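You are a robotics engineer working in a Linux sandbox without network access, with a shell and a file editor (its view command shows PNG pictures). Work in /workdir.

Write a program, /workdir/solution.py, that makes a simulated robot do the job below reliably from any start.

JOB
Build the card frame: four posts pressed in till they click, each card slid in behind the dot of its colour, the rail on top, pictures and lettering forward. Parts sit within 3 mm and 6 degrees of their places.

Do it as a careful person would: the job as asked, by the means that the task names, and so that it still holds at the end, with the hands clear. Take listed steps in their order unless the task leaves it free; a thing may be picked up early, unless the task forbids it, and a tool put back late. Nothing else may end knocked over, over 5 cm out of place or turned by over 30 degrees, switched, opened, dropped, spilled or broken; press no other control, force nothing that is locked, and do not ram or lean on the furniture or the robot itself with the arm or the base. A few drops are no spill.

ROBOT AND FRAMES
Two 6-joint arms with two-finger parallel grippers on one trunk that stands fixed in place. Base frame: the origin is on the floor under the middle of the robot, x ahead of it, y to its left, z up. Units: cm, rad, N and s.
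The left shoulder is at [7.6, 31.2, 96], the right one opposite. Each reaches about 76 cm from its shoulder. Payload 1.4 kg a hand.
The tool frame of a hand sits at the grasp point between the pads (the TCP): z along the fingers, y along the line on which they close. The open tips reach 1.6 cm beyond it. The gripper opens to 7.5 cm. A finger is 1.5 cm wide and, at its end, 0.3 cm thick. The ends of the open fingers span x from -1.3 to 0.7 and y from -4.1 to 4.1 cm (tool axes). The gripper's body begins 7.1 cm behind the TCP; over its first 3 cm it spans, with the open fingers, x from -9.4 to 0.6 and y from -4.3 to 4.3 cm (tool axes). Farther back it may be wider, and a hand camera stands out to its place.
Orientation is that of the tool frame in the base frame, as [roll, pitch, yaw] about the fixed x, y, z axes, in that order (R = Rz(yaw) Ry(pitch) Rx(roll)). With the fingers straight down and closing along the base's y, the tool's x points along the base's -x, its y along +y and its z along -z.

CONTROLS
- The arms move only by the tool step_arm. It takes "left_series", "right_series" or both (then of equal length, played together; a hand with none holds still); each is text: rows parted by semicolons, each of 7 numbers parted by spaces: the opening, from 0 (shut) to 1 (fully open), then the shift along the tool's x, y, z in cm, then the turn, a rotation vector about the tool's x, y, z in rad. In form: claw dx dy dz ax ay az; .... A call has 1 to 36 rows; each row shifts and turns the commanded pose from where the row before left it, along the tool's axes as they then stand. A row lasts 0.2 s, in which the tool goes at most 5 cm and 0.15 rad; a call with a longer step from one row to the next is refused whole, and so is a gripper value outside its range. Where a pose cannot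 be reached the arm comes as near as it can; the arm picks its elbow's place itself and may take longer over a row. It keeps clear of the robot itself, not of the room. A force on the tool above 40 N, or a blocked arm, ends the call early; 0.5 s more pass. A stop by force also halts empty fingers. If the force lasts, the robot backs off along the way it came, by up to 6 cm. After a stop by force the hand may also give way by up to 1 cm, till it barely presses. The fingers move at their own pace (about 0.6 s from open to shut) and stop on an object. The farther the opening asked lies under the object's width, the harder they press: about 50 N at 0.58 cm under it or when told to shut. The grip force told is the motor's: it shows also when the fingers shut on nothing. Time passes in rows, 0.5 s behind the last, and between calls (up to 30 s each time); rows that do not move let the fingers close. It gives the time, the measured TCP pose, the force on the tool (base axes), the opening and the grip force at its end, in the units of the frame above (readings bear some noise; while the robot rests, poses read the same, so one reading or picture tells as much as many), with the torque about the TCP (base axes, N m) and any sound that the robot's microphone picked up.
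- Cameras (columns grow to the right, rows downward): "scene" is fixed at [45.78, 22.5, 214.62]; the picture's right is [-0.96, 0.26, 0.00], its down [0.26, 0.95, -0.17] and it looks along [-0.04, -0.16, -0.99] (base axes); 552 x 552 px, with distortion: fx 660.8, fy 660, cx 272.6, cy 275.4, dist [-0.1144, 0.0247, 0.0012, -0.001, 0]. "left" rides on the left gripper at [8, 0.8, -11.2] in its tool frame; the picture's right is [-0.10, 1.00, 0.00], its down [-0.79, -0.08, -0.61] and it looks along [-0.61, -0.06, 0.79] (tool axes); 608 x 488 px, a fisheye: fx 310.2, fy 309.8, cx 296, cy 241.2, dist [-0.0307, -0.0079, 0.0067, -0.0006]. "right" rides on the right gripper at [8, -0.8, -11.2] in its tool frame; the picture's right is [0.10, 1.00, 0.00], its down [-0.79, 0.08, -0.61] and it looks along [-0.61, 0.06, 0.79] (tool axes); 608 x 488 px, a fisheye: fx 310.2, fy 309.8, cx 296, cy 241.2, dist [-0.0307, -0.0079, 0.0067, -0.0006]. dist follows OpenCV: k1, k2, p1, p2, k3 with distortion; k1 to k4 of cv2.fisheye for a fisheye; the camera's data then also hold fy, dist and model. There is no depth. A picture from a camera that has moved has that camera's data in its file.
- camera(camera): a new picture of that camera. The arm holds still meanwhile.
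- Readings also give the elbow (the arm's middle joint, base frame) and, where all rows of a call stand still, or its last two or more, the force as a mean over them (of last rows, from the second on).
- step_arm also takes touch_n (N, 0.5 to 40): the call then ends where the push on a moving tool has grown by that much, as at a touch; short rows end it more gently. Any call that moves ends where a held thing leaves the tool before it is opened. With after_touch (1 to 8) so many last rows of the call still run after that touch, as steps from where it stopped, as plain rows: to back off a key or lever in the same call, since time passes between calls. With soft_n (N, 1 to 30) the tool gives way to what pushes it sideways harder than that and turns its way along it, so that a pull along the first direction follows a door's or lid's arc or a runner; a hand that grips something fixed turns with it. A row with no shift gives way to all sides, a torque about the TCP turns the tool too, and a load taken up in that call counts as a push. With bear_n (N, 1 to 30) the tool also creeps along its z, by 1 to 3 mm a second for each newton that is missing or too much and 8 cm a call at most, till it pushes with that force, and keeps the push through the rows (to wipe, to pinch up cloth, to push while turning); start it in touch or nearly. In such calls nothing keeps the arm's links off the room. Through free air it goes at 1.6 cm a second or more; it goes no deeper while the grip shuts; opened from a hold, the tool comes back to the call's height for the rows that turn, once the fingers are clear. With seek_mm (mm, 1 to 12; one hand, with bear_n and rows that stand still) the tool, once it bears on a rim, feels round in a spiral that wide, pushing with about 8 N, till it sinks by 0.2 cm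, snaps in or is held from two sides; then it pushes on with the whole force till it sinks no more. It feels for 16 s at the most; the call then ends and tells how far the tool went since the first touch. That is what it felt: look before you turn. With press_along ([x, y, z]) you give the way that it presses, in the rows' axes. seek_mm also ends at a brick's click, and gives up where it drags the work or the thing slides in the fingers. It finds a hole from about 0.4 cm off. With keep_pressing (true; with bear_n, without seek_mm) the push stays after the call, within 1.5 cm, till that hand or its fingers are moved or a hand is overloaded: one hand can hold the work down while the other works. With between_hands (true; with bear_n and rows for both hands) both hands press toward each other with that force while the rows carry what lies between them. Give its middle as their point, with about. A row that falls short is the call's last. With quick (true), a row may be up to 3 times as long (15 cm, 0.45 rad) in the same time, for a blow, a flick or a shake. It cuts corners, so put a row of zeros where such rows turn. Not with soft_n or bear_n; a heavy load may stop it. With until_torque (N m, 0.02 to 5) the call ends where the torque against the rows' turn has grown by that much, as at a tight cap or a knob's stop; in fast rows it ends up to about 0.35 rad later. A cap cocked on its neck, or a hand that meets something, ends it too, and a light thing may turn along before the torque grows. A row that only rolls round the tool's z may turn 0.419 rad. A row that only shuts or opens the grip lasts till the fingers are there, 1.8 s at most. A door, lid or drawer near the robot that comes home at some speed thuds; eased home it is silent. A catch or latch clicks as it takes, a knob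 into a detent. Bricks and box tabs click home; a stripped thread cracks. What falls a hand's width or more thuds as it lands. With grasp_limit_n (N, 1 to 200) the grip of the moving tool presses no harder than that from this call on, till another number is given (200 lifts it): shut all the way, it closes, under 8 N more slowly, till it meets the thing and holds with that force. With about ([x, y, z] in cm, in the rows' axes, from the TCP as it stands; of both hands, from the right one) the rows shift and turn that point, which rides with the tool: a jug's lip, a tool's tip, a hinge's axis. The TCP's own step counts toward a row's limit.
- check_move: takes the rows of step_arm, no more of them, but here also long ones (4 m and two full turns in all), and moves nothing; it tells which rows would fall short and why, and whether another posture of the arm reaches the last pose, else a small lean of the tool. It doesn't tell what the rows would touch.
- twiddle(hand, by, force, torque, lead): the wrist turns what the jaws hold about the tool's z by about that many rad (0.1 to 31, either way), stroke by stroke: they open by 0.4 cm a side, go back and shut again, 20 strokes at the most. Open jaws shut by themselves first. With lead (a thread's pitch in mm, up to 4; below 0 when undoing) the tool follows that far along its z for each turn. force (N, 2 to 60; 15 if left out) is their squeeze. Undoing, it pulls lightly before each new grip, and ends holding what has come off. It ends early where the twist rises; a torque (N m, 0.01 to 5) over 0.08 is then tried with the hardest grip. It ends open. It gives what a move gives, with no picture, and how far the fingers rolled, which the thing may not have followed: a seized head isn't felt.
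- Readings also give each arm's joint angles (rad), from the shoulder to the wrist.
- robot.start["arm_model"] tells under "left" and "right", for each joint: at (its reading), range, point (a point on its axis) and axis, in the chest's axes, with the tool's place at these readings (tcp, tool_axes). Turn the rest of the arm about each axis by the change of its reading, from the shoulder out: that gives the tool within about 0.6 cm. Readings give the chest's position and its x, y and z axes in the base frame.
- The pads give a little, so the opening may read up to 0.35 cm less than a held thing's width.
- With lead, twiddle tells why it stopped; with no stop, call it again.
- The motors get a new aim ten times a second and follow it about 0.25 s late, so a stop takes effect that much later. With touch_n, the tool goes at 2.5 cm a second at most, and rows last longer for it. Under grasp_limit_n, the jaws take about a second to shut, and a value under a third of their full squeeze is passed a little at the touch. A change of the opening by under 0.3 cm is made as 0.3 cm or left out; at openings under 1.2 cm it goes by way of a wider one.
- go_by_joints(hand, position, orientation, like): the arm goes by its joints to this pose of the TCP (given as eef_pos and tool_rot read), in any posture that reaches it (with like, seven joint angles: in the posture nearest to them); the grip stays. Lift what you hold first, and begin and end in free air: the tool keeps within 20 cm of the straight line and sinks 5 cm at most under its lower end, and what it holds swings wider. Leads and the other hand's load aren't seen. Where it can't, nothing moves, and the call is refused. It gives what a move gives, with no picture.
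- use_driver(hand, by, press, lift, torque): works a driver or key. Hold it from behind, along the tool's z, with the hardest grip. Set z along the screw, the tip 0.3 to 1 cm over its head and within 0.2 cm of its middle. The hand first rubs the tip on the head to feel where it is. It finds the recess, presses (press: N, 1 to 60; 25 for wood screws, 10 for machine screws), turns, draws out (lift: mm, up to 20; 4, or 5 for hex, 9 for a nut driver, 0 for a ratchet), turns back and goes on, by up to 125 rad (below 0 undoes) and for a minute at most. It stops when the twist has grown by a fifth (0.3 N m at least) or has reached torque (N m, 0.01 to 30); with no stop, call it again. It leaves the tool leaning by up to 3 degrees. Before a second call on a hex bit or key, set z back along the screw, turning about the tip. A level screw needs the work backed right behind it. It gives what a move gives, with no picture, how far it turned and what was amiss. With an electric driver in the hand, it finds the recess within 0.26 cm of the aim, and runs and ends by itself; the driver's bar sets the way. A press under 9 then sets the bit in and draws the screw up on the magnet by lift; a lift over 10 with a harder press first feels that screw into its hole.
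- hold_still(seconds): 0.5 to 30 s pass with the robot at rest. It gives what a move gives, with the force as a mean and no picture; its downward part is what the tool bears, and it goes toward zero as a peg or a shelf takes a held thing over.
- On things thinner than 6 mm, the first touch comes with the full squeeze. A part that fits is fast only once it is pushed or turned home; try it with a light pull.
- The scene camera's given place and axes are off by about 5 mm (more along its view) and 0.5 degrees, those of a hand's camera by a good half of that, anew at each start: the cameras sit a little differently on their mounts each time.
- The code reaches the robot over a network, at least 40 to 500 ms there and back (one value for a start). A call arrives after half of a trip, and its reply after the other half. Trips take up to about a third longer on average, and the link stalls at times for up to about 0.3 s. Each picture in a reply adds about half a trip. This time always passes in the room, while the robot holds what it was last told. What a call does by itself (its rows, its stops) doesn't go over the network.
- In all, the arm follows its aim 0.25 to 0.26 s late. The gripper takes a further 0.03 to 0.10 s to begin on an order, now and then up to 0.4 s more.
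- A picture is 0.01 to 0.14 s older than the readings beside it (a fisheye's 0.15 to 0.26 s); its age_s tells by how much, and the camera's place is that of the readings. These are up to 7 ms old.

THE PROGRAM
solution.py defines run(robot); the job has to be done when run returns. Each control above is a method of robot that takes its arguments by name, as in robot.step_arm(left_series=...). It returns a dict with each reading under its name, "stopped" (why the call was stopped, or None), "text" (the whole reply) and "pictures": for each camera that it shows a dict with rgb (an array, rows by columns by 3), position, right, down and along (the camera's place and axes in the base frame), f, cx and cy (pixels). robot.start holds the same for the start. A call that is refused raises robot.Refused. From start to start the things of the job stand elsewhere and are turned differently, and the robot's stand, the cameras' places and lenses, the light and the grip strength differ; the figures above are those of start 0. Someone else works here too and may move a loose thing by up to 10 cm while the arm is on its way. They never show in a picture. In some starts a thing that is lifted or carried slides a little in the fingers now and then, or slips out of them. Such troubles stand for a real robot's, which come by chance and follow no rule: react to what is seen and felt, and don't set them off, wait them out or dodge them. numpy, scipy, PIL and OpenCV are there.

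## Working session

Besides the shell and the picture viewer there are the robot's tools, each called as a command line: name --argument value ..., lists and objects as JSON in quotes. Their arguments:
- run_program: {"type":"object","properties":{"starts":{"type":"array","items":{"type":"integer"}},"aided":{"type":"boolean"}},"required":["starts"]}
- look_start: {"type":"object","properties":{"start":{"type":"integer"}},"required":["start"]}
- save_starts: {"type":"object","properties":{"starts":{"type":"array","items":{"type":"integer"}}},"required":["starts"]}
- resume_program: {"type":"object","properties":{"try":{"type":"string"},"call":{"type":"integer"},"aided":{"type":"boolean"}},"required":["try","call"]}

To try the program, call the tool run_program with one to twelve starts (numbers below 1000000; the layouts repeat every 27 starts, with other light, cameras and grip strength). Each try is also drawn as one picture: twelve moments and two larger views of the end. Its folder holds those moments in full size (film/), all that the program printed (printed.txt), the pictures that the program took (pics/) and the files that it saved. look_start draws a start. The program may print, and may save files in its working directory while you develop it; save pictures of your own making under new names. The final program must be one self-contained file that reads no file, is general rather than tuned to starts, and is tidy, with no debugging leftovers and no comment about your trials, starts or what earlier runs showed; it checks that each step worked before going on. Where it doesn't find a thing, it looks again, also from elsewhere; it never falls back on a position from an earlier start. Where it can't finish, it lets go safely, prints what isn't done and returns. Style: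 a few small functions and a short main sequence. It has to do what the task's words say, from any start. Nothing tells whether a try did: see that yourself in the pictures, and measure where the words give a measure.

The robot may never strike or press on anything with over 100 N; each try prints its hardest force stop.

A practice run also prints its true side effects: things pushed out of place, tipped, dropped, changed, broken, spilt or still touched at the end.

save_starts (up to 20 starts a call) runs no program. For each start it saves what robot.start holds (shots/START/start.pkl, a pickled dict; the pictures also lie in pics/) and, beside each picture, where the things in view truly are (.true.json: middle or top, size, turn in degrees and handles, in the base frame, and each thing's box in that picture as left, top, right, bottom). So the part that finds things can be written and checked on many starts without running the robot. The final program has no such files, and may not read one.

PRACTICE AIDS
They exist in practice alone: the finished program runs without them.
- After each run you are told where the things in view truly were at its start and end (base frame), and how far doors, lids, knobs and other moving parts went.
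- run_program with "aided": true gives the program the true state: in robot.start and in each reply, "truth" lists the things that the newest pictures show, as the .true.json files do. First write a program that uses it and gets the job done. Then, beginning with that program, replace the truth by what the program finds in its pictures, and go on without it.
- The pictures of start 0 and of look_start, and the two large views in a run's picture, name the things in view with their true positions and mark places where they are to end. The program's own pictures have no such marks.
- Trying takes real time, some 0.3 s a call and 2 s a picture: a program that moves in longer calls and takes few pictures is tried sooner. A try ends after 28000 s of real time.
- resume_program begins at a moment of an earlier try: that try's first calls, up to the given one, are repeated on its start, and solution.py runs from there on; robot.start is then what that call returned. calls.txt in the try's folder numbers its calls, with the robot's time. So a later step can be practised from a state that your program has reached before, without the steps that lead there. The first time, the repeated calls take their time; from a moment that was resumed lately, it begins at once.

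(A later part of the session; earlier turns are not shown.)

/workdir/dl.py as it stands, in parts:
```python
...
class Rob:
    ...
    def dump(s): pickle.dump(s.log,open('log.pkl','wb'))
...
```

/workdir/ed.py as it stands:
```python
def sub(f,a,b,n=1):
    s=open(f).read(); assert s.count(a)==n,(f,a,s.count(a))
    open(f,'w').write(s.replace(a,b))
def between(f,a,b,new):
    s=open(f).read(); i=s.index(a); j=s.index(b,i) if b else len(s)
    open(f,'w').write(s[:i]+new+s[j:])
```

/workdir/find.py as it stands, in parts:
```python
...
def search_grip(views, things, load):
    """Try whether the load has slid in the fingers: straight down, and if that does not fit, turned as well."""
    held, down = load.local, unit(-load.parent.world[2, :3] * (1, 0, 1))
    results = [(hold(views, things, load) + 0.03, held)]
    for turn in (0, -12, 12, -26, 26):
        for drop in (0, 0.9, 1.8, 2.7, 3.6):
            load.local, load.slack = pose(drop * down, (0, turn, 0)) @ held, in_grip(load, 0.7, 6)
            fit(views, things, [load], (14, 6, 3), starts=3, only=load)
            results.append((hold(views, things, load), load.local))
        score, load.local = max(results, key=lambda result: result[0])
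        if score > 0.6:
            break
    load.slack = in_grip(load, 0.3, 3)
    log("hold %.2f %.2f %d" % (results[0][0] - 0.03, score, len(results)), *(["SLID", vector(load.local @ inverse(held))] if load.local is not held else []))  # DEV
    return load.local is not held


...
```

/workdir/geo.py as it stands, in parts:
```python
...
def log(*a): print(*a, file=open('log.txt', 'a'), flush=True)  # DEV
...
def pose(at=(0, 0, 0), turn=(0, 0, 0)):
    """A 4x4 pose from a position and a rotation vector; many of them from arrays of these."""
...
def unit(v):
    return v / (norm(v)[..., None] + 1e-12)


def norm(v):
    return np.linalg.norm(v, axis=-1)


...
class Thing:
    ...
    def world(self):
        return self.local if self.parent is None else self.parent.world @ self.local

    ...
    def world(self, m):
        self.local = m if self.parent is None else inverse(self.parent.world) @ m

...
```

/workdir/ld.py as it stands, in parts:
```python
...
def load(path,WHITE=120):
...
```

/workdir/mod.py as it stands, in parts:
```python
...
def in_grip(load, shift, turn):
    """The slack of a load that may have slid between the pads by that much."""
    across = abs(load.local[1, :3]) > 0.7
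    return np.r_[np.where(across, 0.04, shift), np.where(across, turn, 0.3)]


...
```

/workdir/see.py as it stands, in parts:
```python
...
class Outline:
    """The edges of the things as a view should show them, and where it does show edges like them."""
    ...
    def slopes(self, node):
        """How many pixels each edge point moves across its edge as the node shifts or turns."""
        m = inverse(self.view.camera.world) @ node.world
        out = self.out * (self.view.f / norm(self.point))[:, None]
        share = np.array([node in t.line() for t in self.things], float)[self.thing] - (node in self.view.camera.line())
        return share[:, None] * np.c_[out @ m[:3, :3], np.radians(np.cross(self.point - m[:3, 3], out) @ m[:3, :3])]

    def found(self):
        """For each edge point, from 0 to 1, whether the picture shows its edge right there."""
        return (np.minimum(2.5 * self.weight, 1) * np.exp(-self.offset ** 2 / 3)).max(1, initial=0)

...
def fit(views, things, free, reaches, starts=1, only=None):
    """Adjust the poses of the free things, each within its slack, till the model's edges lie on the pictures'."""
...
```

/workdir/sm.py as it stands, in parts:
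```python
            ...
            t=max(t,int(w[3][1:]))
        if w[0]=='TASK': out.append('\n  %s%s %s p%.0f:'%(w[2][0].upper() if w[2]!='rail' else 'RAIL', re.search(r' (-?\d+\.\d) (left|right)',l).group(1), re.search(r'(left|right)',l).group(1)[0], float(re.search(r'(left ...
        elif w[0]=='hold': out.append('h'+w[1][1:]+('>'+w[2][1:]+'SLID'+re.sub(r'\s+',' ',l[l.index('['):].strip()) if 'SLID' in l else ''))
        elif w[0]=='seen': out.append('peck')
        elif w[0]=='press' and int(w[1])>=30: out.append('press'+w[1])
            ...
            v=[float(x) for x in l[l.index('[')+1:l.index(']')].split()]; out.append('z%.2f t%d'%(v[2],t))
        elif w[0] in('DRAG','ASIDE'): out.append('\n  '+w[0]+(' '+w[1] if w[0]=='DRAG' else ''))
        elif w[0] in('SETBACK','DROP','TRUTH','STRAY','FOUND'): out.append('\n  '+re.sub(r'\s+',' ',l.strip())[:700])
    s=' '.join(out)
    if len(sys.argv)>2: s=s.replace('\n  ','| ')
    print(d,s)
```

```bash
cd /workdir && python3 - <<'E'
from ed import *
sub('sm.py',"out.append('\\n  '+re.sub(r'\\s+',' ',l.strip())[:700])","(w[0]!='TRUTH' or 'T' in sys.argv) and out.append('\\n  '+re.sub(r'\\s+',' ',l.strip())[:600 if w[0]=='TRUTH' else 110])")
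sub('sm.py',"if len(sys.argv)>2: s=","if 'T' not in sys.argv: s=")
sub('sm.py',"elif w[0]=='hold': out","elif w[0]=='hold' and ('SLID' in l or float(w[1])<.6): out")
sub('sm.py',"out.append('peck')","out.append('.')")
sub('sm.py',"s=' '.join(out)","s=' '.join(out).replace(' .','.')")
sub('sm.py',"in('DRAG','ASIDE')","in('DRAG','ASIDE','RELAY')")
E
python3 sm.py 024 | cut -c1-1100; grep -h -E "^(DRAG|lag|dragged|stands)" runs/024_start{9,26}/log.txt | cut -c1-170 | head -50
```

```text
runs/024_start3 | P-4.2 l p1:.. | P-12.6 l p0:. | P4.2 l p3:. | P12.6 l p9:. | ASIDE | DRAG base | DRAG card | RELAY.. | G-8.4 l p1:............. z0.01 t598 | B8.4 r p2:... z-0.05 t672 | R0.0 r p6:. z-0.09 t725 | RAIL-0.0 l p0:. z0.00 t781
runs/024_start9 | P-4.2 l p15:. | ASIDE | DRAG base | P-12.6 l p0:. | DRAG base | P4.2 l p8: | SETBACK the post is not where it was | P4.2 l p10: h.69>.76SLID[ 0.2 -0. 0.34 -0.01 0.09 -0. ]. | P12.6 r p556: | SETBACK the post or its place is out of reach | P12.6 r p557: | SETBACK the post or its place is out of reach | P12.6 r p556: | SETBACK the post or its place is out of reach | P12.6 r p558: | SETBACK the post or its place is out of reach | P12.6 r p556: | SETBACK the post or its place is out of reach | P12.6 r p556: | SETBACK the post or its place is out of reach | P12.6 r p556: | SETBACK the post or its place is out of reach | P12.6 r p556: | SETBACK the post or its place is out of reach
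runs/024_start11 | P-4.2 r p3:. | P4.2 r p6:.. | P-12.6 l p8:. | P12.6 r p16:... | DRAG base | R0.0 r p4:.. z-0.02 t294 | B8.4 r p5:... z-0.05 t355 | G-8.4 r p7:. z-0.10 t402 | RAIL0.0 r p39:.. z-0.01 t453
runs/024_start14 | P-4.2 l p4:. | ASIDE | DRAG base | P-12.6 l p0:. | P4.2 l p4: h.73>.77SLID[ 0.9 0.01 1.93 0.01 0.06 -0.07]. press30 press35 | SETBACK the post does not click | P4.2 l p1: h.51 h.58. press30 press35 | SETBACK the post does not click | P4.2 l p1: h.49>.55SLID[-0.54 0. -1.16 0.02 0. -0.02]. | P12.6 l p19:.. | DRAG card | B8.4 r p3:. z-0.06 t503 | R0.0 r p4:. z-0.09 t555 | G-8.4 r p25:.... z-0.09 t644 | RAIL0.0 l p1:. z0.02 t695
runs/024_start23 | P-4.2 l p13:. | ASIDE | DRAG base | P-12.6 l p0:. | P4.2 l p4:. | P12.6 l p16:. | DRAG card | RELAY. | G-8.4 l p46:............. z-0.03 t487 | B8.4 r p2:...... z-0.06 t577 | R0.0 r p5:.. z-0.09 t632 | RAIL-0.0 l p4:. z0.05 t681
runs/024_start26 | P-4.2 l p19:.. | ASIDE | SETBACK the rail is not where it was | ASIDE | DRAG base | SETBACK the base is not where it was | DRAG base | P-12.6 l p0:. | P4.2 l p8:. | P12.6 l p21:. | DRAG base | R0.0 r p4: h.76>.80SLID[ 0.03 -0.01 0.03 0.11 0.61 0.15].............. z-0.09 t593 | B8.4 r p4:........ h.63>.67SLID[ 0.01 0. 0.08 -0.03 -2.08 0.06]... h.70>.74SLID[-0.33 0.01 0.25 0.02 -0.59 0.05].. h.69>.72SLID[-0.23 0. 0.21 -0.01 -1.54 0.11]... | SETBACK the card does not go in | B8.4 r p3:.. h.69>.73SLID[-0.08 0.01 0.19 -0.02 -2.05 0.07].............. | SETBACK the card does not go in | B8.4 r p3:.. z0.05 t949 | G-8.4 r p8:. z-0.09 t1012 | RAIL-0.0 l p6:.. z0.05 t1076
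DRAG base [ 56.72  -1.97  75.     0.     0.   -85.05] [ 43.22  -3.47  75.    -0.    -0.   -93.05] 14.725135528905096 left [  0.     0.2    4.5  104.09 104.09 -37.89]
lag [-1.28 -1.3   0.76  1.39 -1.5  -1.3 ] [ 4.7 -1.2 -1.9] [ 1.43  0.53  0.33 -0.82 -2.13  3.24]
lag [-1.77 -1.14  0.53  2.69 -2.94 -2.35] [ 6.  -0.5 -2.4] [ 0.76  0.3   0.32 -0.69 -1.7   2.06]
lag [-2.05 -0.95  0.39  3.47 -3.72 -2.91] [ 4.8 -0.4 -1.7] [ 0.45  0.14  0.26 -0.48 -1.04  1.13]
lag [-2.16 -0.67  0.29  3.75 -3.91 -2.97] [ 4.2  3.6 -0.6] [ 0.17  0.03  0.23 -0.25 -0.44  0.25]
dragged [ 43.78  -3.27  75.     0.    -0.   -91.65]
stands [ 44.22  -2.94  75.     0.    -0.   -89.91]
DRAG base [ 44.22  -2.83  75.     0.    -0.   -89.72] [ 42.72  -4.33  75.     0.    -0.   -89.72] 0.625 left [  0.     0.2    4.5  116.4  116.4  -20.53]
lag [-1.8  -0.2   0.97  0.16 -0.63  0.84] [4.4 3.1 1.6] [ 0.92  1.13  0.07  0.89 -0.51  1.23]
lag [-2.4  -0.12  1.03 -0.22 -1.99  0.22] [4.7 4.  2. ] [ 0.48  0.71  0.09  0.94 -0.68  1.53]
lag [-2.29  0.02  0.93 -0.38 -3.39 -0.48] [4.  3.9 2.2] [ 0.14  0.25  0.08  0.85 -0.81  0.91]
lag [-2.15  0.14  0.83 -0.5  -4.77 -1.11] [3.1 3.9 1.1] [ 0.12  0.22  0.07  0.85 -0.81  0.79]
dragged [ 43.34  -3.65  75.     0.     0.   -88.28]
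stands [ 43.3   -3.72  75.     0.     0.   -87.39]
DRAG base [ 53.25  -9.44  75.     0.     0.   -74.68] [ 38.25 -10.94  75.    -0.    -0.   -90.68] 3.5330417706754926 right [  -0.     -0.2     4.5  -116.4   116.4    20.5
lag [ 0.26 -1.64  1.2   4.41  1.97 -4.02] [7.2 3.7 0.3] [ 2.19  0.56  0.02 -0.64 -4.61  2.85]
lag [-0.06 -1.43  0.93  4.04  3.24 -4.85] [ 5.8  3.9 -2.2] [-0.13 -0.36  0.03 -1.51 -0.4   0.76]
lag [-0.31 -1.17  0.56  3.66  4.38 -5.59] [ 3.6  1.6 -1.8] [-0.17 -0.39  0.01 -1.41 -0.28  0.63]
lag [-0.52 -0.88  0.16  3.42  5.51 -6.02] [ 4.9  0.6 -2.5] [-0.11 -0.36  0.03 -1.22 -0.4   0.31]
dragged [ 38.36 -11.62  75.    -0.    -0.   -89.31]
DRAG base [ 42.48 -11.09  75.     0.     0.   -77.68] [ 37.98  -6.59  75.    -0.    -0.   -93.68] 5.625 right [  -0.     -0.2     4.5  -110.4   110.4    29.58]
lag [ 1.4   0.75 -0.97 -0.66  1.15 -0.66] [-0.8 -6.5  2. ] [ 0.44 -1.43 -0.03 -1.96 -0.   -1.18]
lag [ 1.58  0.53 -0.55 -2.09  2.42 -0.19] [-0.4 -6.6  0.9] [ 0.08 -0.6  -0.02 -1.48 -0.04 -1.04]
lag [ 1.57  0.31 -0.13 -3.19  3.43  0.17] [ 0.7 -4.7  2.2] [ 0.03 -0.36 -0.01 -1.13 -0.06 -0.66]
lag [ 1.56  0.18  0.1  -3.96  4.37  0.29] [ 0.1 -3.9  2.7] [ 0.04 -0.33 -0.   -1.03 -0.19 -0.42]
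dragged [ 38.16  -7.4   75.    -0.    -0.   -94.44]
stands [ 38.13  -7.34  75.    -0.    -0.   -94.01]
DRAG base [ 38.03  -7.38  75.    -0.    -0.   -94.02] [ 38.03 -10.38  75.    -0.    -0.   -86.02] 0.625 right [ -0.2   0.    4.5   0.  160.    0. ]
lag [-1.53  0.52 -0.37  0.13 -2.21  0.88] [-3.5  4.   0.4] [-0.46  1.44 -0.03  2.72  1.25  0.93]
lag [-1.9   0.11 -0.12 -0.26 -4.84  0.13] [-1.5  6.2  1.9] [-0.22  0.97 -0.04  2.52  0.72  1.15]
lag [-2.13 -0.25  0.11 -0.68 -7.36 -0.6 ] [-0.7  7.4  1.7] [-0.21  0.85 -0.02  2.41  0.7   0.98]
lag [-1.66 -0.4   0.2  -1.05 -8.54 -1.19] [-1.7  6.2  2. ] [-0.09  0.06 -0.02  1.1   0.41  0.12]
dragged [ 37.82  -9.69  75.     0.     0.   -85.61]
stands [ 37.72  -9.77  75.     0.     0.   -85.83]
```

```bash
cd /workdir && grep -n -B16 -A14 "SETBACK the post is not" runs/024_start9/log.txt | cut -c1-330; cat > mo.py <<'E'
import cv2,numpy as np,sys
d=sys.argv[1]; k=float(sys.argv[2]); ns=sys.argv[3:]
ims=[cv2.imread('runs/%s/%03d.jpg'%(d,int(n))) for n in ns]
ims=[cv2.resize(i,(int(i.shape[1]*k*976/i.shape[0]),int(976*k)),interpolation=cv2.INTER_AREA) for i in ims]
w=int(1216*k); ims=[np.pad(i,((0,0),(0,w-i.shape[1]),(0,0))) for i in ims]
c=2 if k>.45 else 3
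while len(ims)%c: ims.append(0*ims[0])
cv2.imwrite('v/a.png',np.vstack([np.hstack(ims[i:i+c]) for i in range(0,len(ims),c)]))
E
```

```text
88-miss [ 0.09  0.13  0.75 -0.43 -0.36  0.19]
89-look 29 l t200 0.89 997 post 0.95 68 s0.95 jump [ 0.1   0.15  0.03 -0.14 -0.09  0.29]
90-miss [ 0.11 -0.14  0.36 -0.29 -0.4   0.23]
91-width 1.62
92-lag [-1.8  -0.2   0.97  0.16 -0.63  0.84] [4.4 3.1 1.6] [ 0.92  1.13  0.07  0.89 -0.51  1.23]
93-lag [-2.4  -0.12  1.03 -0.22 -1.99  0.22] [4.7 4.  2. ] [ 0.48  0.71  0.09  0.94 -0.68  1.53]
94-lag [-2.29  0.02  0.93 -0.38 -3.39 -0.48] [4.  3.9 2.2] [ 0.14  0.25  0.08  0.85 -0.81  0.91]
95-lag [-2.15  0.14  0.83 -0.5  -4.77 -1.11] [3.1 3.9 1.1] [ 0.12  0.22  0.07  0.85 -0.81  0.79]
96-dragged [ 43.34  -3.65  75.     0.     0.   -88.28]
97-look 30 l t217 0.90 1145 base 0.93 245 s0.94 jump [-0.15 -0.17 -0.14  0.    0.04 -0.35]
98-stands [ 43.3   -3.72  75.     0.     0.   -87.39]
99-KEEP state_217.pkl
100-TASK a post 4.2 left 7.953960552702664 [   0.2    -0.      8.   -175.73    0.     38.96] t 217.1
101-look 31 l t222 0.75 761 post 0.83 67 s0.84 jump [-0.13 -0.01  0.12 -0.11 -0.12  0.13]
102-miss [-0.28  0.02 -0.17  0.42  1.34  0.41]
103-look 32 l t225 0.69 556 post 0.24 49 s0.26 jump [-0.02  0.    0.03 -0.03  0.02  0.03]
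104:SETBACK the post is not where it was
105-KEEP state_225.pkl
106-TRUTH [('base', 43.0, -4.2, 76.1, -88.0, 0), ('card', 60.1, -27.5, 81.1, -85.0, 0), ('card', 53.9, -25.6, 81.1, -85.0, 0), ('card', 48.1, -28.5, 81.1, -85.0, 0), ('rail', 51.0, 44.2, 75.8, 58.0, 0), ('post', 42.5, 8.3, 82.5, 92.0, 0), ('post', 53.6, 23.9, 82.4, -97.0, 0), ('post', 42.8, 0.0, 82.5, -88.0, 0), ('post', 52.9, 1
107-find post holder [0.68 0.87 0.83 0.36 0.44 0.43 0.4 ]
108-find post [0.68 0.8  0.62 0.57 0.8  0.78 0.63 0.66 0.71 0.73]
109-look 33 None t0 0.88 1453
110-KEEP state_233.pkl
111-shift base 147.908399059147 147.908399059147 [0. 0. 0.] 147.908399059147 [0. 0. 0.]
112-KEEP state_233.pkl
113-TASK a post 4.2 left 9.675538387842062 [   0.2    -0.      8.   -173.87    0.     46.59] t 233.0
114-look 34 l t239 0.71 721 post 0.70 64 s0.70 jump [ 0.22  0.19  0.06 -0.04 -0.28  0.32]
115-miss [0.25 0.18 0.34 0.1  0.24 0.54]
116-look 35 l t242 0.70 553 post 0.57 55 s0.58 (card holder 0.42 130) jump [-0.01  0.05 -0.05 -0.03  0.09  0.17]
117-miss [ 0.05  0.04 -0.18  0.05  0.24  0.02]
118-width 1.91
```

```bash
cd /workdir && python3 mo.py 024_start9 .55 31 32 35 36; sed -n 106p runs/024_start9/log.txt | cut -c250-; sed -n 118,140p runs/024_start9/log.txt | cut -c1-200
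```

```text
 23.9, 82.4, -97.0, 0), ('post', 42.8, 0.0, 82.5, -88.0, 0), ('post', 52.9, 18.4, 82.4, -97.0, 0), ('hold', 48.3, 21.8, 76.1, -97.0, 0), ('hold', 54.0, -26.8, 76.3, -85.0, 0)]
width 1.91
look 36 l t248 0.68 471 jump [ 0.01 -0.31  0.1   0.14 -0.35 -0.55]
grasp off [-0.13  0.02  0.2   0.15  0.19  0.13]
hold 0.68 0.71 6
look 37 l t255 0.70 623 base 0.73 71 s0.76 post 0.52 84 s0.54 (post 0.47 48) jump [-0.07  0.17 -0.24  0.03 -0.04  0.1 ]
look 38 r t257 0.84 916 base 0.93 209 s0.91 post 0.92 71 s0.92 jump [-0.06  0.32  0.1   0.25 -0.16  0.01]
in hand [ -0.11  -0.01   7.83 173.73  -0.17 -46.84]
hover [0. 0.] [-0.02  0.15  1.5  -0.02  0.15  1.5 ]
hover [0. 0.] [-0.09  0.05  1.39 -0.09  0.05  1.39]
sunk [-0.13  0.04  0.6  -0.13  0.04  0.6 ] [ 0.2 -0.3  1. ]
hold 0.69 0.76 6 SLID [ 0.2  -0.    0.34 -0.01  0.09 -0.  ]
look 39 l t266 0.78 528 base 0.88 41 s0.85 post 0.63 58 s0.63 jump [-0.06 -0.04  0.12  0.01 -0.12 -0.23]
look 40 r t257 0.83 913 base 0.93 198 s0.91 post 0.84 80 s0.85 jump [-0.01  0.06  0.01 -0.03  0.05 -0.11]
seen [-0.04 -0.03  0.28 -0.04 -0.03  0.28] [ -0.08  -0.     8.27 173.63  -0.3  -46.82]
TEXT ['heard: snap']
press 12 [-0.15  0.26 -0.62  0.81  0.24 -0.17] [ 0.3  0.6 10.5]
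KEEP state_276.pkl
shift base 428.88106648289573 428.88106648289573 [0. 0. 0.] 428.88106648289573 [0. 0. 0.]
KEEP state_276.pkl
TASK a post 12.6 right 555.5241356020613 [ -0.2   0.    8.    0.  140.    0. ] t 257.4
SETBACK the post or its place is out of reach
KEEP state_276.pkl
TRUTH [('base', 43.0, -4.2, 76.1, -88.0, 0), ('card', 60.1, -27.5, 81.1, -85.0, 0), ('card', 53.9, -25.6, 81.1, -85.0, 0), ('card', 48.1, -28.5, 81.1, -85.0, 0), ('rail', 51.0, 44.2, 75.8, 58.0, 0), (
```

View /workdir/v/a.png

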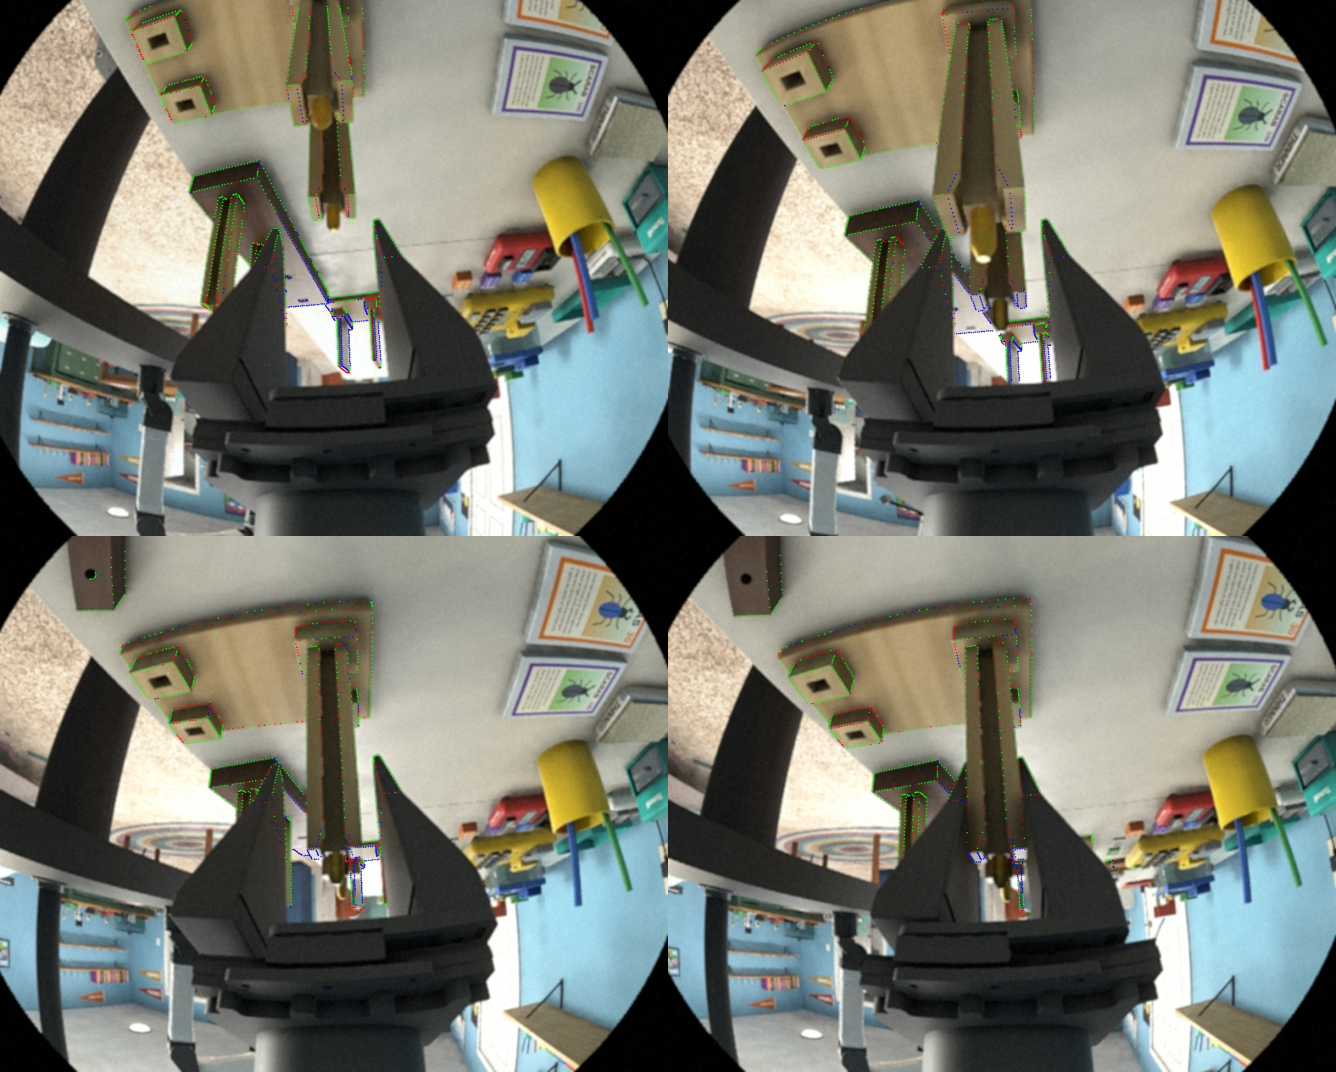

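```bash
cd /workdir && grep -n -B18 -A22 "SETBACK the post does not click" runs/024_start14/log.txt | grep -v -E "TRUTH|KEEP" | cut -c1-170 | head -72
```

```text
92-look 30 l t221 0.79 388 jump [-0.05 -0.22 -0.01  0.07 -0.19 -0.16]
93-grasp off [ 0.09  0.   -0.01  0.32 -0.14  0.38]
94-hold 0.74 0.77 6
95-look 31 l t231 0.74 435 base 0.89 92 s0.85 post 0.52 99 s0.54 jump [-0.02  0.31 -0.17  0.06 -0.32  0.34]
96-look 32 r t234 0.90 792 base 0.94 195 s0.92 post 0.93 71 s0.93 jump [-0.21  0.02 -0.04  0.04 -0.44 -0.19]
97-in hand [ -0.18   0.     7.94  -0.   155.23  -0.26]
98-hover [0. 0.] [0.2  0.03 1.58 0.2  0.03 1.58]
99-hover [0. 0.] [ 0.03 -0.05  1.69  0.03 -0.05  1.69]
100-sunk [-0.15  0.08  0.33 -0.15  0.08  0.33] [1.1 0.  0.6]
101-hold 0.73 0.77 6 SLID [ 0.9   0.01  1.93  0.01  0.06 -0.07]
102-look 33 l t244 0.81 388 base 0.82 48 s0.87 post 0.71 37 s0.73 jump [-0.1  -0.09  0.04  0.   -0.06 -0.28]
103-look 34 r t234 0.89 767 base 0.93 181 s0.92 post 0.84 60 s0.85 jump [ 0.02  0.01  0.03 -0.08  0.05 -0.09]
104-seen [-0.03 -0.05 -1.78 -0.03 -0.05 -1.78] [ -0.21   0.01  10.09   0.24 155.1   -0.25]
105-press 12 [-1.35  1.32 -1.16  2.52  2.37 -0.12] [ 2.3 -2.4 10.6]
106-press 18 [-1.64  1.47 -1.35  2.89  2.88 -0.22] [-0.7  0.5 14.4]
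107-press 24 [-1.77  1.54 -1.5   3.16  3.16 -0.22] [ 0.1 -0.7 19.5]
108-press 30 [-2.07  1.72 -1.81  3.52  3.71 -0.16] [ 0.8 -2.7 25.9]
109-press 35 [-2.33  1.83 -2.35  3.99  4.32 -0.3 ] [ 0.9 -2.  28.6]
110:SETBACK the post does not click
113-look 35 None t0 0.87 1789
116-TASK a post 4.2 left 0.8450437212745612 [ -0.2   0.    8.    0.  155.    0. ] t 272.4
117-hold 0.51 0.54 26
118-look 36 l t282 0.69 533 base 0.94 95 s0.89 post 0.46 112 s0.46 jump [ 0.06  0.14 -0.07  0.05  0.02  0.18]
119-look 37 r t284 0.86 768 base 0.94 189 s0.93 post 0.61 86 s0.62 jump [ 0.   -0.04 -0.01  0.13 -0.07  0.1 ]
120-in hand [ -0.17  -0.    10.12   0.23 155.29  -0.24]
121-hover [0. 0.] [-0.1  -0.04  1.3  -0.1  -0.04  1.3 ]
122-sunk [-0.01  0.09  0.52 -0.01  0.09  0.52] [0.3 0.9 1.3]
123-hold 0.58 0.61 6
124-look 38 l t293 0.73 508 base 0.87 77 s0.85 post 0.58 111 s0.58 jump [-0.15 -0.17  0.02 -0.09  0.02 -0.14]
125-look 39 r t284 0.87 767 base 0.94 179 s0.93 post 0.66 93 s0.67 jump [ 0.01  0.01 -0.01  0.   -0.02  0.  ]
126-seen [ 0.19 -0.09  0.53  0.19 -0.09  0.53] [ -0.16   0.    10.14   0.24 155.45  -0.17]
127-press 12 [-1.04  0.84 -1.29  1.97  2.03 -0.1 ] [-3.2  1.9  7.2]
128-press 18 [-1.1   0.88 -1.4   2.02  2.19 -0.06] [ 2.2 -2.2 15.1]
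129-press 24 [-1.27  1.04 -1.63  2.35  2.47 -0.18] [-0.6 -1.9 17.4]
130-press 30 [-1.5   1.11 -1.84  2.6   2.97 -0.38] [ 2.3 -3.3 24.8]
131-press 35 [-1.78  1.26 -2.43  3.03  3.42 -0.41] [ 2.1 -3.2 29.6]
132:SETBACK the post does not click
135-look 40 None t0 0.87 1787
138-TASK a post 4.2 left 1.0144049771541888 [ -0.2   0.    8.    0.  155.    0. ] t 320.0
139-hold 0.49 0.55 26 SLID [-0.54  0.   -1.16  0.02  0.   -0.02]
140-look 41 l t329 0.71 470 base 0.92 93 s0.88 post 0.49 107 s0.50 jump [-0.01  0.06 -0.05  0.1   0.08 -0.03]
141-look 42 r t332 0.87 766 base 0.94 195 s0.93 post 0.70 77 s0.71 jump [-0.01  0.02 -0.   -0.05 -0.09 -0.02]
142-in hand [ -0.16  -0.01   8.72   0.28 155.29  -0.11]
143-hover [0. 0.] [-0.1   0.04  1.16 -0.1   0.04  1.16]
144-sunk [-0.09  0.01  0.52 -0.09  0.01  0.52] [ 0.8 -0.2  1.1]
145-hold 0.75 0.78 6
146-look 43 l t341 0.83 435 base 0.82 68 s0.88 post 0.73 107 s0.74 jump [ 0.02 -0.04 -0.02 -0.06 -0.06 -0.03]
147-look 44 r t332 0.89 761 base 0.94 183 s0.93 post 0.83 81 s0.84 jump [ 0.02 -0.01  0.    0.02  0.07  0.01]
148-seen [-0.05  0.03  0.68 -0.05  0.03  0.68] [ -0.18   0.01   8.54   0.27 155.11  -0.2 ]
149-press 12 [-0.42  0.19 -0.75  0.67  0.78 -0.15] [-0.9  0.3  7.5]
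150-press 18 [-0.53  0.21 -0.87  0.83  0.94 -0.22] [ 0.1 -1.5 13.7]
151-TEXT ['heard: snap']
152-press 24 [-0.82  0.47 -1.28  1.31  1.54 -0.32] [ 2.6 -2.8 20.2]
154-shift base 69.95973439601106 69.95973439601106 [0. 0. 0.] 69.95973439601106 [0. 0. 0.]
```

```bash
cd /workdir && cat >> ld.py <<'E'
def pair(d,n):
    a,w=load(d+'/%03d.pkl'%n),load(d+'/%03d.pkl'%(n+1))
    a.scene+=[w.hand]+w.fingers; a.views=[a.view,w.view]; a.watch=w
    return a
def pairs(d):
    L=[l.split() for l in open(d+'/log.txt') if l.startswith('look')]
    for u,v in zip(L,L[1:]):
        if {u[2],v[2]}=={'l','r'} and u[6]=='base' and v[6]=='base' and int(v[1])==int(u[1])+1 and v[10] in('post','card','rail') and pickle.load(open(d+'/%03d.pkl'%int(u[1]),'rb'))['load'] is not None: yield int(u[1])
E
cat > t38.py <<'E'
from ld import *
import glob
R=[]
for d in sorted(glob.glob('runs/024_start*')+glob.glob('runs/023_start[679]')):
    ns=list(pairs(d))
    for n in ns[::2 if len(ns)<40 else 4]:
        if d.endswith('14') and 33<=n<=42: continue
        b=pair(d,n); t=b.load; held=t.local; down=unit(-t.parent.world[2,:3]*(1,0,1)); r=[]
        for drop in (0,-2,-1,-.5,1,2,3):
            t.local=pose(drop*down)@held
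            if drop>0: t.slack=in_grip(t,.3,4); fit(b.views,b.scene,[t],(6,3),only=t)
            lines=[Outline(v,b.scene,3,t) for v in b.views]
            tel=np.concatenate([np.minimum(norm(o.slopes(t)*in_grip(t,1,8)),8)*o.counts for o in lines])/8
            f=np.concatenate([o.found() for o in lines])
            r.append((f@tel,tel.sum(),(t.local[:3,3]-held[:3,3])@down))
        R.append((d[9+5:]+'/%d'%n,t.name,np.array(r)))
pickle.dump(R,open('res.pkl','wb'))
E
time python3 t38.py; cat > t39.py <<'E'
import pickle,numpy as np
np.set_printoptions(precision=2,suppress=True,linewidth=200)
R=pickle.load(open('res.pkl','rb'))
for name in('post','card','rail'):
    A=np.array([r for n,k,r in R if k==name]); print(name,len(A),'tel',np.percentile(A[:,0,1],[0,50,100]))
    for lab,S in(('share',A[...,0]/(A[...,1]+2.5)),('c.3',A[...,0]-.3*A[...,1]),('c.5',A[...,0]-.5*A[...,1])):
        g=S[:,:1]-S[:,1:]; far=A[:,4:,2]>.6
        print(' ',lab,'true',np.percentile(S[:,0],[0,10,50]),'gain of truth over -2,-1,-.5: min',g[:,:3].min(0),'p10',np.percentile(g[:,:3],10,axis=0),' false gain max',np.sort((-g[:,3:])[far])[-3:])
E
python3 t39.py
```

```text
post 41 tel [ 87.5  106.57 132.68]
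  share true [0.68 0.78 0.86] gain of truth over -2,-1,-.5: min [0.15 0.12 0.1 ] p10 [0.26 0.22 0.21]  false gain max [-0.03 -0.02 -0.  ]
  c.3 true [44.77 48.72 60.36] gain of truth over -2,-1,-.5: min [21.59 17.22 15.8 ] p10 [30.82 25.31 22.56]  false gain max [-8.2  -3.35 -2.39]
  c.5 true [23.78 31.22 39.6 ] gain of truth over -2,-1,-.5: min [17.62 14.13 13.31] p10 [28.09 23.6  21.52]  false gain max [-4.49 -4.25 -3.1 ]
card 59 tel [ 57.8  113.56 143.38]
  share true [0.64 0.7  0.78] gain of truth over -2,-1,-.5: min [0.23 0.19 0.14] p10 [0.28 0.25 0.18]  false gain max [-0.08 -0.08 -0.07]
  c.3 true [24.17 28.96 55.97] gain of truth over -2,-1,-.5: min [15.   11.59  8.09] p10 [20.48 14.91 12.19]  false gain max [-10.01  -9.36  -9.18]
  c.5 true [10.91 16.22 33.98] gain of truth over -2,-1,-.5: min [16.08 12.35  8.86] p10 [21.25 16.54 13.15]  false gain max [-6.82 -6.54 -5.82]
rail 8 tel [206.98 238.01 250.07]
  share true [0.67 0.69 0.78] gain of truth over -2,-1,-.5: min [0.55 0.55 0.53] p10 [0.61 0.55 0.54]  false gain max [-0.51 -0.44 -0.43]
  c.3 true [ 92.98  93.88 116.49] gain of truth over -2,-1,-.5: min [125.75 123.56 122.35] p10 [133.29 132.41 123.34]  false gain max [-122.38 -109.6  -103.25]
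  c.5 true [43.63 46.54 68.42] gain of truth over -2,-1,-.5: min [112.9  117.14 119.44] p10 [122.71 128.8  121.25]  false gain max [-113.36 -103.91 -100.96]
real	0m19.112s
user	0m18.904s
sys	0m0.202s
```

```bash
cd /workdir && sed -i 's/results = \[(hold(views, things, load) + 0.03, held)\]/results = [(hold(views, things, load) + 0.08, held)]/; s/results\[0\]\[0\] - 0.03/results[0][0] - 0.08/' find.py && awk '/^TASK the green/{f=1} /^placed/{f=0} f' runs/024_start23/log.txt | grep -E "^(TASK|hover|sunk|seen|in hand)" | cut -c1-110 | head -42; awk '/^TASK the red/{f=1} /^placed/{f=0} f' runs/024_start26/log.txt | grep -E "^(TASK|hover|sunk|seen|in hand)" | cut -c1-110 | head -42
```

```text
TASK the green card -8.4 left 46.367495731994744 [ -0.1   0.    9.2   0.  150.    0. ] t 326.6
in hand [  0.33  -0.01   9.21  -0.23 149.47   0.33]
hover [0. 0.] [ 0.11 -0.04 11.88  0.11 -0.06 11.88]
hover [0. 0.] [ 0.11 -0.01 12.02  0.11 -0.03 12.04]
sunk [ 0.17 -0.03 11.64  0.17 -0.03 11.69] [ 2.7 -1.6  4.2]
seen [ 0.22 -0.13 11.58  0.22 -0.16 11.6 ] [  0.39  -0.02   9.2   -0.38 149.22   0.27]
hover [-0.  0.] [ 0.18 -0.08 12.14  0.18 -0.09 12.16]
hover [-0.  0.] [ 0.03 -0.01 12.06  0.03 -0.03 12.05]
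sunk [-0.04 -0.07 10.98 -0.04 -0.08 10.97] [ 1.9 -1.4  1.3]
sunk [-0.05 -0.05 10.39 -0.05 -0.04 10.41] [ 3.2 -1.7  4.2]
seen [-0.05 -0.06 10.36 -0.05 -0.06 10.42] [  0.46  -0.02   9.14  -0.5  149.45   0.35]
hover [ 0. -0.] [-0.09  0.   11.86 -0.09  0.01 11.87]
sunk [-0.08 -0.01 11.11 -0.08 -0.   11.13] [ 3.9 -1.2  0.5]
sunk [ 0.02  0.01 10.36  0.02  0.04 10.39] [4.8 0.4 4.6]
seen [ 0.02  0.03 10.39  0.02  0.04 10.43] [  0.47  -0.02   9.13  -0.56 149.49   0.47]
hover [0.03 0.04] [ 0.02  0.11 12.03  0.02  0.13 12.03]
sunk [-0.07  0.14 11.06 -0.07  0.17 11.06] [ 5.8 -1.   1.5]
sunk [-0.05  0.18 10.41 -0.05  0.22 10.44] [ 2.7 -0.4  4.8]
seen [-0.05  0.17 10.41 -0.05  0.22 10.43] [  0.46  -0.02   9.14  -0.55 149.51   0.55]
hover [-0.07 -0.01] [-0.13 -0.02 12.06 -0.13 -0.01 12.06]
sunk [-0.16  0.   10.95 -0.16  0.02 10.94] [ 0.4 -0.3 -0.1]
sunk [-0.05  0.05 10.4  -0.05  0.06 10.42] [ 2.3 -0.1  3.3]
seen [-0.04  0.05 10.4  -0.04  0.07 10.43] [  0.47  -0.03   9.12  -0.54 149.64   0.61]
hover [ 0.07 -0.05] [-0.01  0.   12.04 -0.01  0.   12.03]
sunk [-0.04 -0.01 11.04 -0.04  0.01 11.05] [ 2.8 -1.4  1.6]
sunk [ 0.03  0.02 10.39  0.03  0.03 10.42] [0.9 0.  3.5]
seen [ 0.03  0.01 10.42  0.03  0.01 10.43] [  0.46  -0.02   9.13  -0.57 149.53   0.56]
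hover [-0.03  0.1 ] [ 0.06 -0.02 12.15  0.06 -0.03 12.15]
hover [-0.03  0.1 ] [ 0.04  0.   12.12  0.04  0.01 12.12]
sunk [-0.03  0.01 11.1  -0.03  0.03 11.1 ] [ 2.2 -1.3  0.6]
sunk [ 0.01  0.05 10.41  0.01  0.06 10.44] [ 1.9 -0.4  4. ]
seen [ 0.02  0.04 10.41  0.02  0.07 10.43] [  0.45  -0.01   9.14  -0.58 149.48   0.56]
hover [-0.05 -0.1 ] [-0.1  -0.03 11.99 -0.1  -0.03 11.99]
sunk [-0.1  -0.11 10.97 -0.1  -0.12 10.97] [ 2.3 -0.8  1.4]
sunk [-0.04 -0.05 10.41 -0.04 -0.05 10.44] [ 2.  -1.7  3.4]
seen [-0.04 -0.07 10.39 -0.04 -0.07 10.42] [  0.45  -0.02   9.14  -0.49 149.48   0.51]
hover [0.12 0.04] [-0.03  0.11 11.99 -0.03  0.14 11.99]
hover [0.12 0.04] [ 0.22  0.07 12.16  0.22  0.08 12.18]
sunk [ 0.27  0.09 11.57  0.27  0.11 11.62] [ 3.  -0.7  5.1]
seen [ 0.28  0.1  11.55  0.28  0.11 11.63] [  0.36  -0.     9.18  -0.61 149.73   0.55]
hover [-0.12  0.05] [-0.1  -0.04 11.94 -0.1  -0.06 11.95]
sunk [-0.09 -0.01 11.01 -0.09 -0.02 11.02] [ 3.5 -0.9  1. ]
TASK the red card 0.0 right 3.743488379122797 [   0.3    -0.      8.2  -178.46    0.     23.49] t 426.9
in hand [  0.48   0.04   8.89 178.45  -0.13 -22.43]
hover [0. 0.] [-0.    0.14 12.04 -0.    0.14 12.05]
hover [0. 0.] [-0.    0.12 12.09 -0.    0.09 12.1 ]
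sunk [ 0.03  0.07 10.85  0.03  0.05 10.86] [1.7 1.1 1.2]
sunk [ 0.08  0.1  10.44  0.08  0.08 10.46] [3.7 2.6 5.6]
seen [ 0.19  0.17 10.46  0.19  0.12 10.44] [  0.35   0.01   9.01 178.4    0.38 -21.67]
hover [-0.  0.] [ 0.1   0.03 12.    0.1   0.04 12.01]
sunk [ 0.08  0.02 10.98  0.08  0.04 10.99] [2.4 0.8 0. ]
sunk [-0.01  0.18 10.46 -0.01  0.21 10.42] [2.8 1.3 3.7]
seen [ 0.04  0.21 10.44  0.04  0.22 10.43] [  0.35  -0.     9.   178.43   0.41 -21.84]
hover [ 0. -0.] [ 0.01  0.05 12.17  0.01  0.05 12.17]
sunk [-0.03  0.07 10.91 -0.03  0.07 10.9 ] [ 2.5  2.1 -0.3]
sunk [-0.06  0.12 10.38 -0.06  0.13 10.34] [3.2 0.8 3.8]
seen [-0.02  0.16 10.39 -0.02  0.15 10.35] [  0.33   0.01   8.99 178.35   0.44 -21.85]
hover [0.03 0.04] [-0.02  0.02 12.   -0.02  0.03 12.01]
sunk [ 0.    0.04 10.97  0.    0.07 10.98] [2.3 1.1 2.4]
sunk [ 0.02  0.07 10.38  0.02  0.09 10.36] [2.6 1.2 3.5]
seen [-0.02  0.01 10.38 -0.02  0.04 10.37] [  0.32   0.01   8.99 178.3    0.59 -21.99]
hover [-0.07 -0.01] [-0.08  0.1  12.06 -0.08  0.09 12.06]
sunk [-0.08  0.07 11.01 -0.08  0.06 11.01] [3.  2.  0.9]
sunk [-0.13  0.1  10.35 -0.13  0.1  10.32] [ 0.5 -0.8  3.2]
seen [-0.07  0.18 10.38 -0.07  0.16 10.33] [  0.32  -0.     8.98 178.34   0.54 -21.83]
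hover [ 0.07 -0.05] [ 0.08 -0.02 12.02  0.08 -0.05 12.03]
sunk [ 0.02  0.   11.08  0.02  0.02 11.08] [2.5 1.3 0.8]
sunk [-0.06  0.04 10.4  -0.06  0.08 10.36] [ 2.4 -0.7  5.4]
seen [-0.06  0.02 10.38 -0.06  0.04 10.35] [  0.32   0.01   8.99 178.32   0.69 -21.88]
hover [-0.03  0.1 ] [-0.19  0.08 12.17 -0.19  0.09 12.16]
hover [-0.03  0.1 ] [-0.06  0.12 12.03 -0.06  0.14 12.02]
sunk [-0.   -0.02 10.98 -0.    0.01 10.97] [1.6 1.7 1.2]
sunk [-0.04 -0.01 10.39 -0.04  0.02 10.35] [3.  1.8 6.5]
seen [-0.07 -0.04 10.37 -0.07  0.   10.33] [  0.34   0.01   9.   178.32   0.74 -21.82]
hover [-0.05 -0.1 ] [-0.09 -0.09 11.98 -0.09 -0.1  11.98]
sunk [-0.05 -0.15 11.01 -0.05 -0.15 11.03] [2.1 1.  1.1]
sunk [-0.08 -0.15 10.34 -0.08 -0.15 10.34] [2.5 1.1 5.3]
seen [-0.03 -0.11 10.37 -0.03 -0.12 10.36] [  0.31   0.01   8.98 178.29   0.78 -21.91]
hover [0.12 0.04] [ 0.06 -0.04 11.92  0.06 -0.04 11.92]
sunk [ 0.02  0.09 11.15  0.02  0.08 11.14] [2.1 1.1 0.8]
sunk [ 0.05  0.09 10.39  0.05  0.09 10.36] [2.4 1.4 4.6]
seen [ 0.    0.06 10.37  0.    0.06 10.33] [  0.3    0.     8.97 178.37   0.74 -21.79]
hover [-0.12  0.05] [-0.    0.16 12.18 -0.    0.14 12.21]
hover [-0.12  0.05] [-0.09  0.09 12.02 -0.09  0.11 12.02]
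```

```bash
cd /workdir && cat > t40.py <<'E'
import glob,re,sys,numpy as np
for d in sorted(sum((glob.glob('runs/%s_start*'%r) for r in sys.argv[2:]),[])):
    cur=None
    for l in open(d+'/log.txt'):
        w=l.split()
        if not w: continue
        if w[0] in('TASK','RELAY'):
            if cur and len(cur)>2: print(' '.join(cur))
            cur=[d[5:]+' '+' '.join(w[2:6])[:22]] if sys.argv[1] in l or (w[0]=='RELAY' and sys.argv[1]=='card') else None
        if cur and w[0]=='seen':
            v=[float(x) for x in l[l.index('[')+1:l.index(']')].split()]
            cur.append('(%d %d %.1f)'%(round(100*v[0]),round(50*(v[1]+v[4])),v[2]))
    if cur and len(cur)>2: print(' '.join(cur))
E
python3 t40.py card 023 024 | cut -c1-330; python3 t40.py post 023 024| cut -c1-200
```

```text
023_start3 1.3816699640486383 (16 0 10.4) (-14 10 10.4) (5 -3 9.8)
023_start3 green card -8.4 left (8 11 10.5) (9 11 10.5) (11 -15 9.9)
023_start3 green card -8.4 left (1 -2 10.5) (-10 -3 10.5) (-12 4 10.4) (33 10 11.5) (-30 -1 9.9)
023_start3 green card -8.4 left (260 607 -946.0) (317 726 -947.9) (346 849 -949.5) (341 964 -951.4) (387 1037 -953.0) (448 1132 -954.8) (460 1190 -956.1) (543 1206 -957.8) (583 1240 -959.6) (515 1297 -960.8) (551 1292 -962.4) (542 1304 -963.6) (560 1306 -965.0) (584 1300 -966.2) (544 1331 -967.7) (600 1294 -968.6)
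023_start6 blue card 8.4 right (-6 -2 10.3) (-11 -2 10.3) (-9 6 10.3) (-17 11 10.4) (2 -2 9.5)
023_start6 green card -8.4 right (26 15 10.4) (3 0 9.6)
023_start7 blue card 8.4 right (5 0 10.4) (1 11 10.4) (9 6 10.4) (10 12 10.4) (7 4 10.4) (4 11 10.4) (-4 2 9.7)
024_start11 red card 0.0 right (24 31 10.4) (-2 3 9.6)
024_start11 blue card 8.4 right (-3 -1 10.4) (-5 -4 10.4) (11 -2 9.7)
024_start14 green card -8.4 right (-13 2 10.4) (-20 10 10.4) (-15 4 10.4) (-5 -6 9.7)
024_start23 green card -8.4 left (22 -15 11.6) (-5 -6 10.4) (2 4 10.4) (-5 20 10.4) (-4 6 10.4) (3 1 10.4) (2 6 10.4) (-4 -7 10.4) (28 11 11.6) (-1 7 10.4) (0 -12 10.4) (44 38 11.6) (-16 -5 9.6)
024_start23 blue card 8.4 right (-10 2 10.4) (-8 -3 10.3) (-5 12 10.4) (-5 12 10.3) (-11 -2 10.3) (7 2 9.7)
024_start23 red card 0.0 right (-15 -2 10.4) (-5 -5 9.6)
024_start26 red card 0.0 right (19 15 10.5) (4 22 10.4) (-2 16 10.4) (-2 2 10.4) (-7 17 10.4) (-6 3 10.4) (-7 -2 10.4) (-3 -12 10.4) (0 6 10.4) (-2 6 10.4) (-4 -2 10.4) (-1 15 10.4) (-3 -16 10.4) (5 0 10.0)
024_start26 blue card 8.4 right (-34 16 10.6) (-4 -6 11.7) (-7 6 11.6) (-3 5 11.6) (-21 0 11.7) (-7 -6 11.7) (6 12 11.7) (-15 0 11.7) (52 12 11.4) (-31 14 10.8) (2 -6 11.8) (48 26 11.6) (-65 -2 10.6) (55 1 11.5) (-36 21 10.5) (-36 -14 10.6)
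024_start26 blue card 8.4 right (9 -14 11.6) (9 12 11.6) (43 -1 11.3) (-15 20 11.7) (-7 16 11.6) (5 -9 11.6) (7 16 11.6) (-4 -15 11.6) (17 -5 11.6) (-11 9 11.6) (0 -18 11.6) (-6 16 11.7) (-5 -12 11.6) (7 -4 11.7) (-3 20 11.6) (8 -21 11.6)
024_start26 blue card 8.4 right (7 -7 10.4) (-1 -6 9.6)
024_start3 0.625 (23 22 10.5) (14 5 9.7)
024_start3 green card -8.4 left (-10 16 10.4) (-5 -2 10.4) (-4 -1 10.4) (-8 12 10.4) (-6 -2 10.4) (19 -2 11.6) (-9 14 10.4) (-5 -11 10.4) (11 11 11.6) (-7 14 10.4) (14 -3 11.5) (31 10 11.6) (-27 -1 9.6)
024_start3 blue card 8.4 right (-10 -4 10.4) (-12 -6 10.4) (-3 6 9.8)
023_start5 post -4.2 left 7.27986 (4 -195 1.1) (1 -194 1.1) (-1 -192 1.1)
023_start5 post 4.2 left 1.997088 (44 155 1.1) (3 7 0.9) (10 11 1.0) (-7 -5 0.7)
023_start5 post -12.6 left 0.0 (25 1 1.1) (0 -2 0.5)
023_start6 post -4.2 left 8.40357 (27 3 1.1) (-1 -1 0.4)
023_start6 post 12.6 left 13.1152 (18 -30 1.1) (2 -3 0.6)
023_start7 post -12.6 left 0.0 (11 -13 0.9) (-1 -2 0.3)
023_start9 post -12.6 left 0.0 (17 -12 1.0) (2 2 0.3)
024_start11 post 4.2 right 5.98614 (32 -3 1.1) (1 1 0.6)
024_start11 post 12.6 right 16.068 (27 26 1.1) (-8 6 0.9) (2 1 0.7)
024_start14 post 12.6 left 19.0055 (13 -37 1.1) (0 -4 0.3)
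024_start26 post -4.2 left 18.5281 (21 -13 1.0) (10 -5 0.8)
024_start3 post -4.2 left 0.625 (31 13 1.1) (-5 1 0.8)
```

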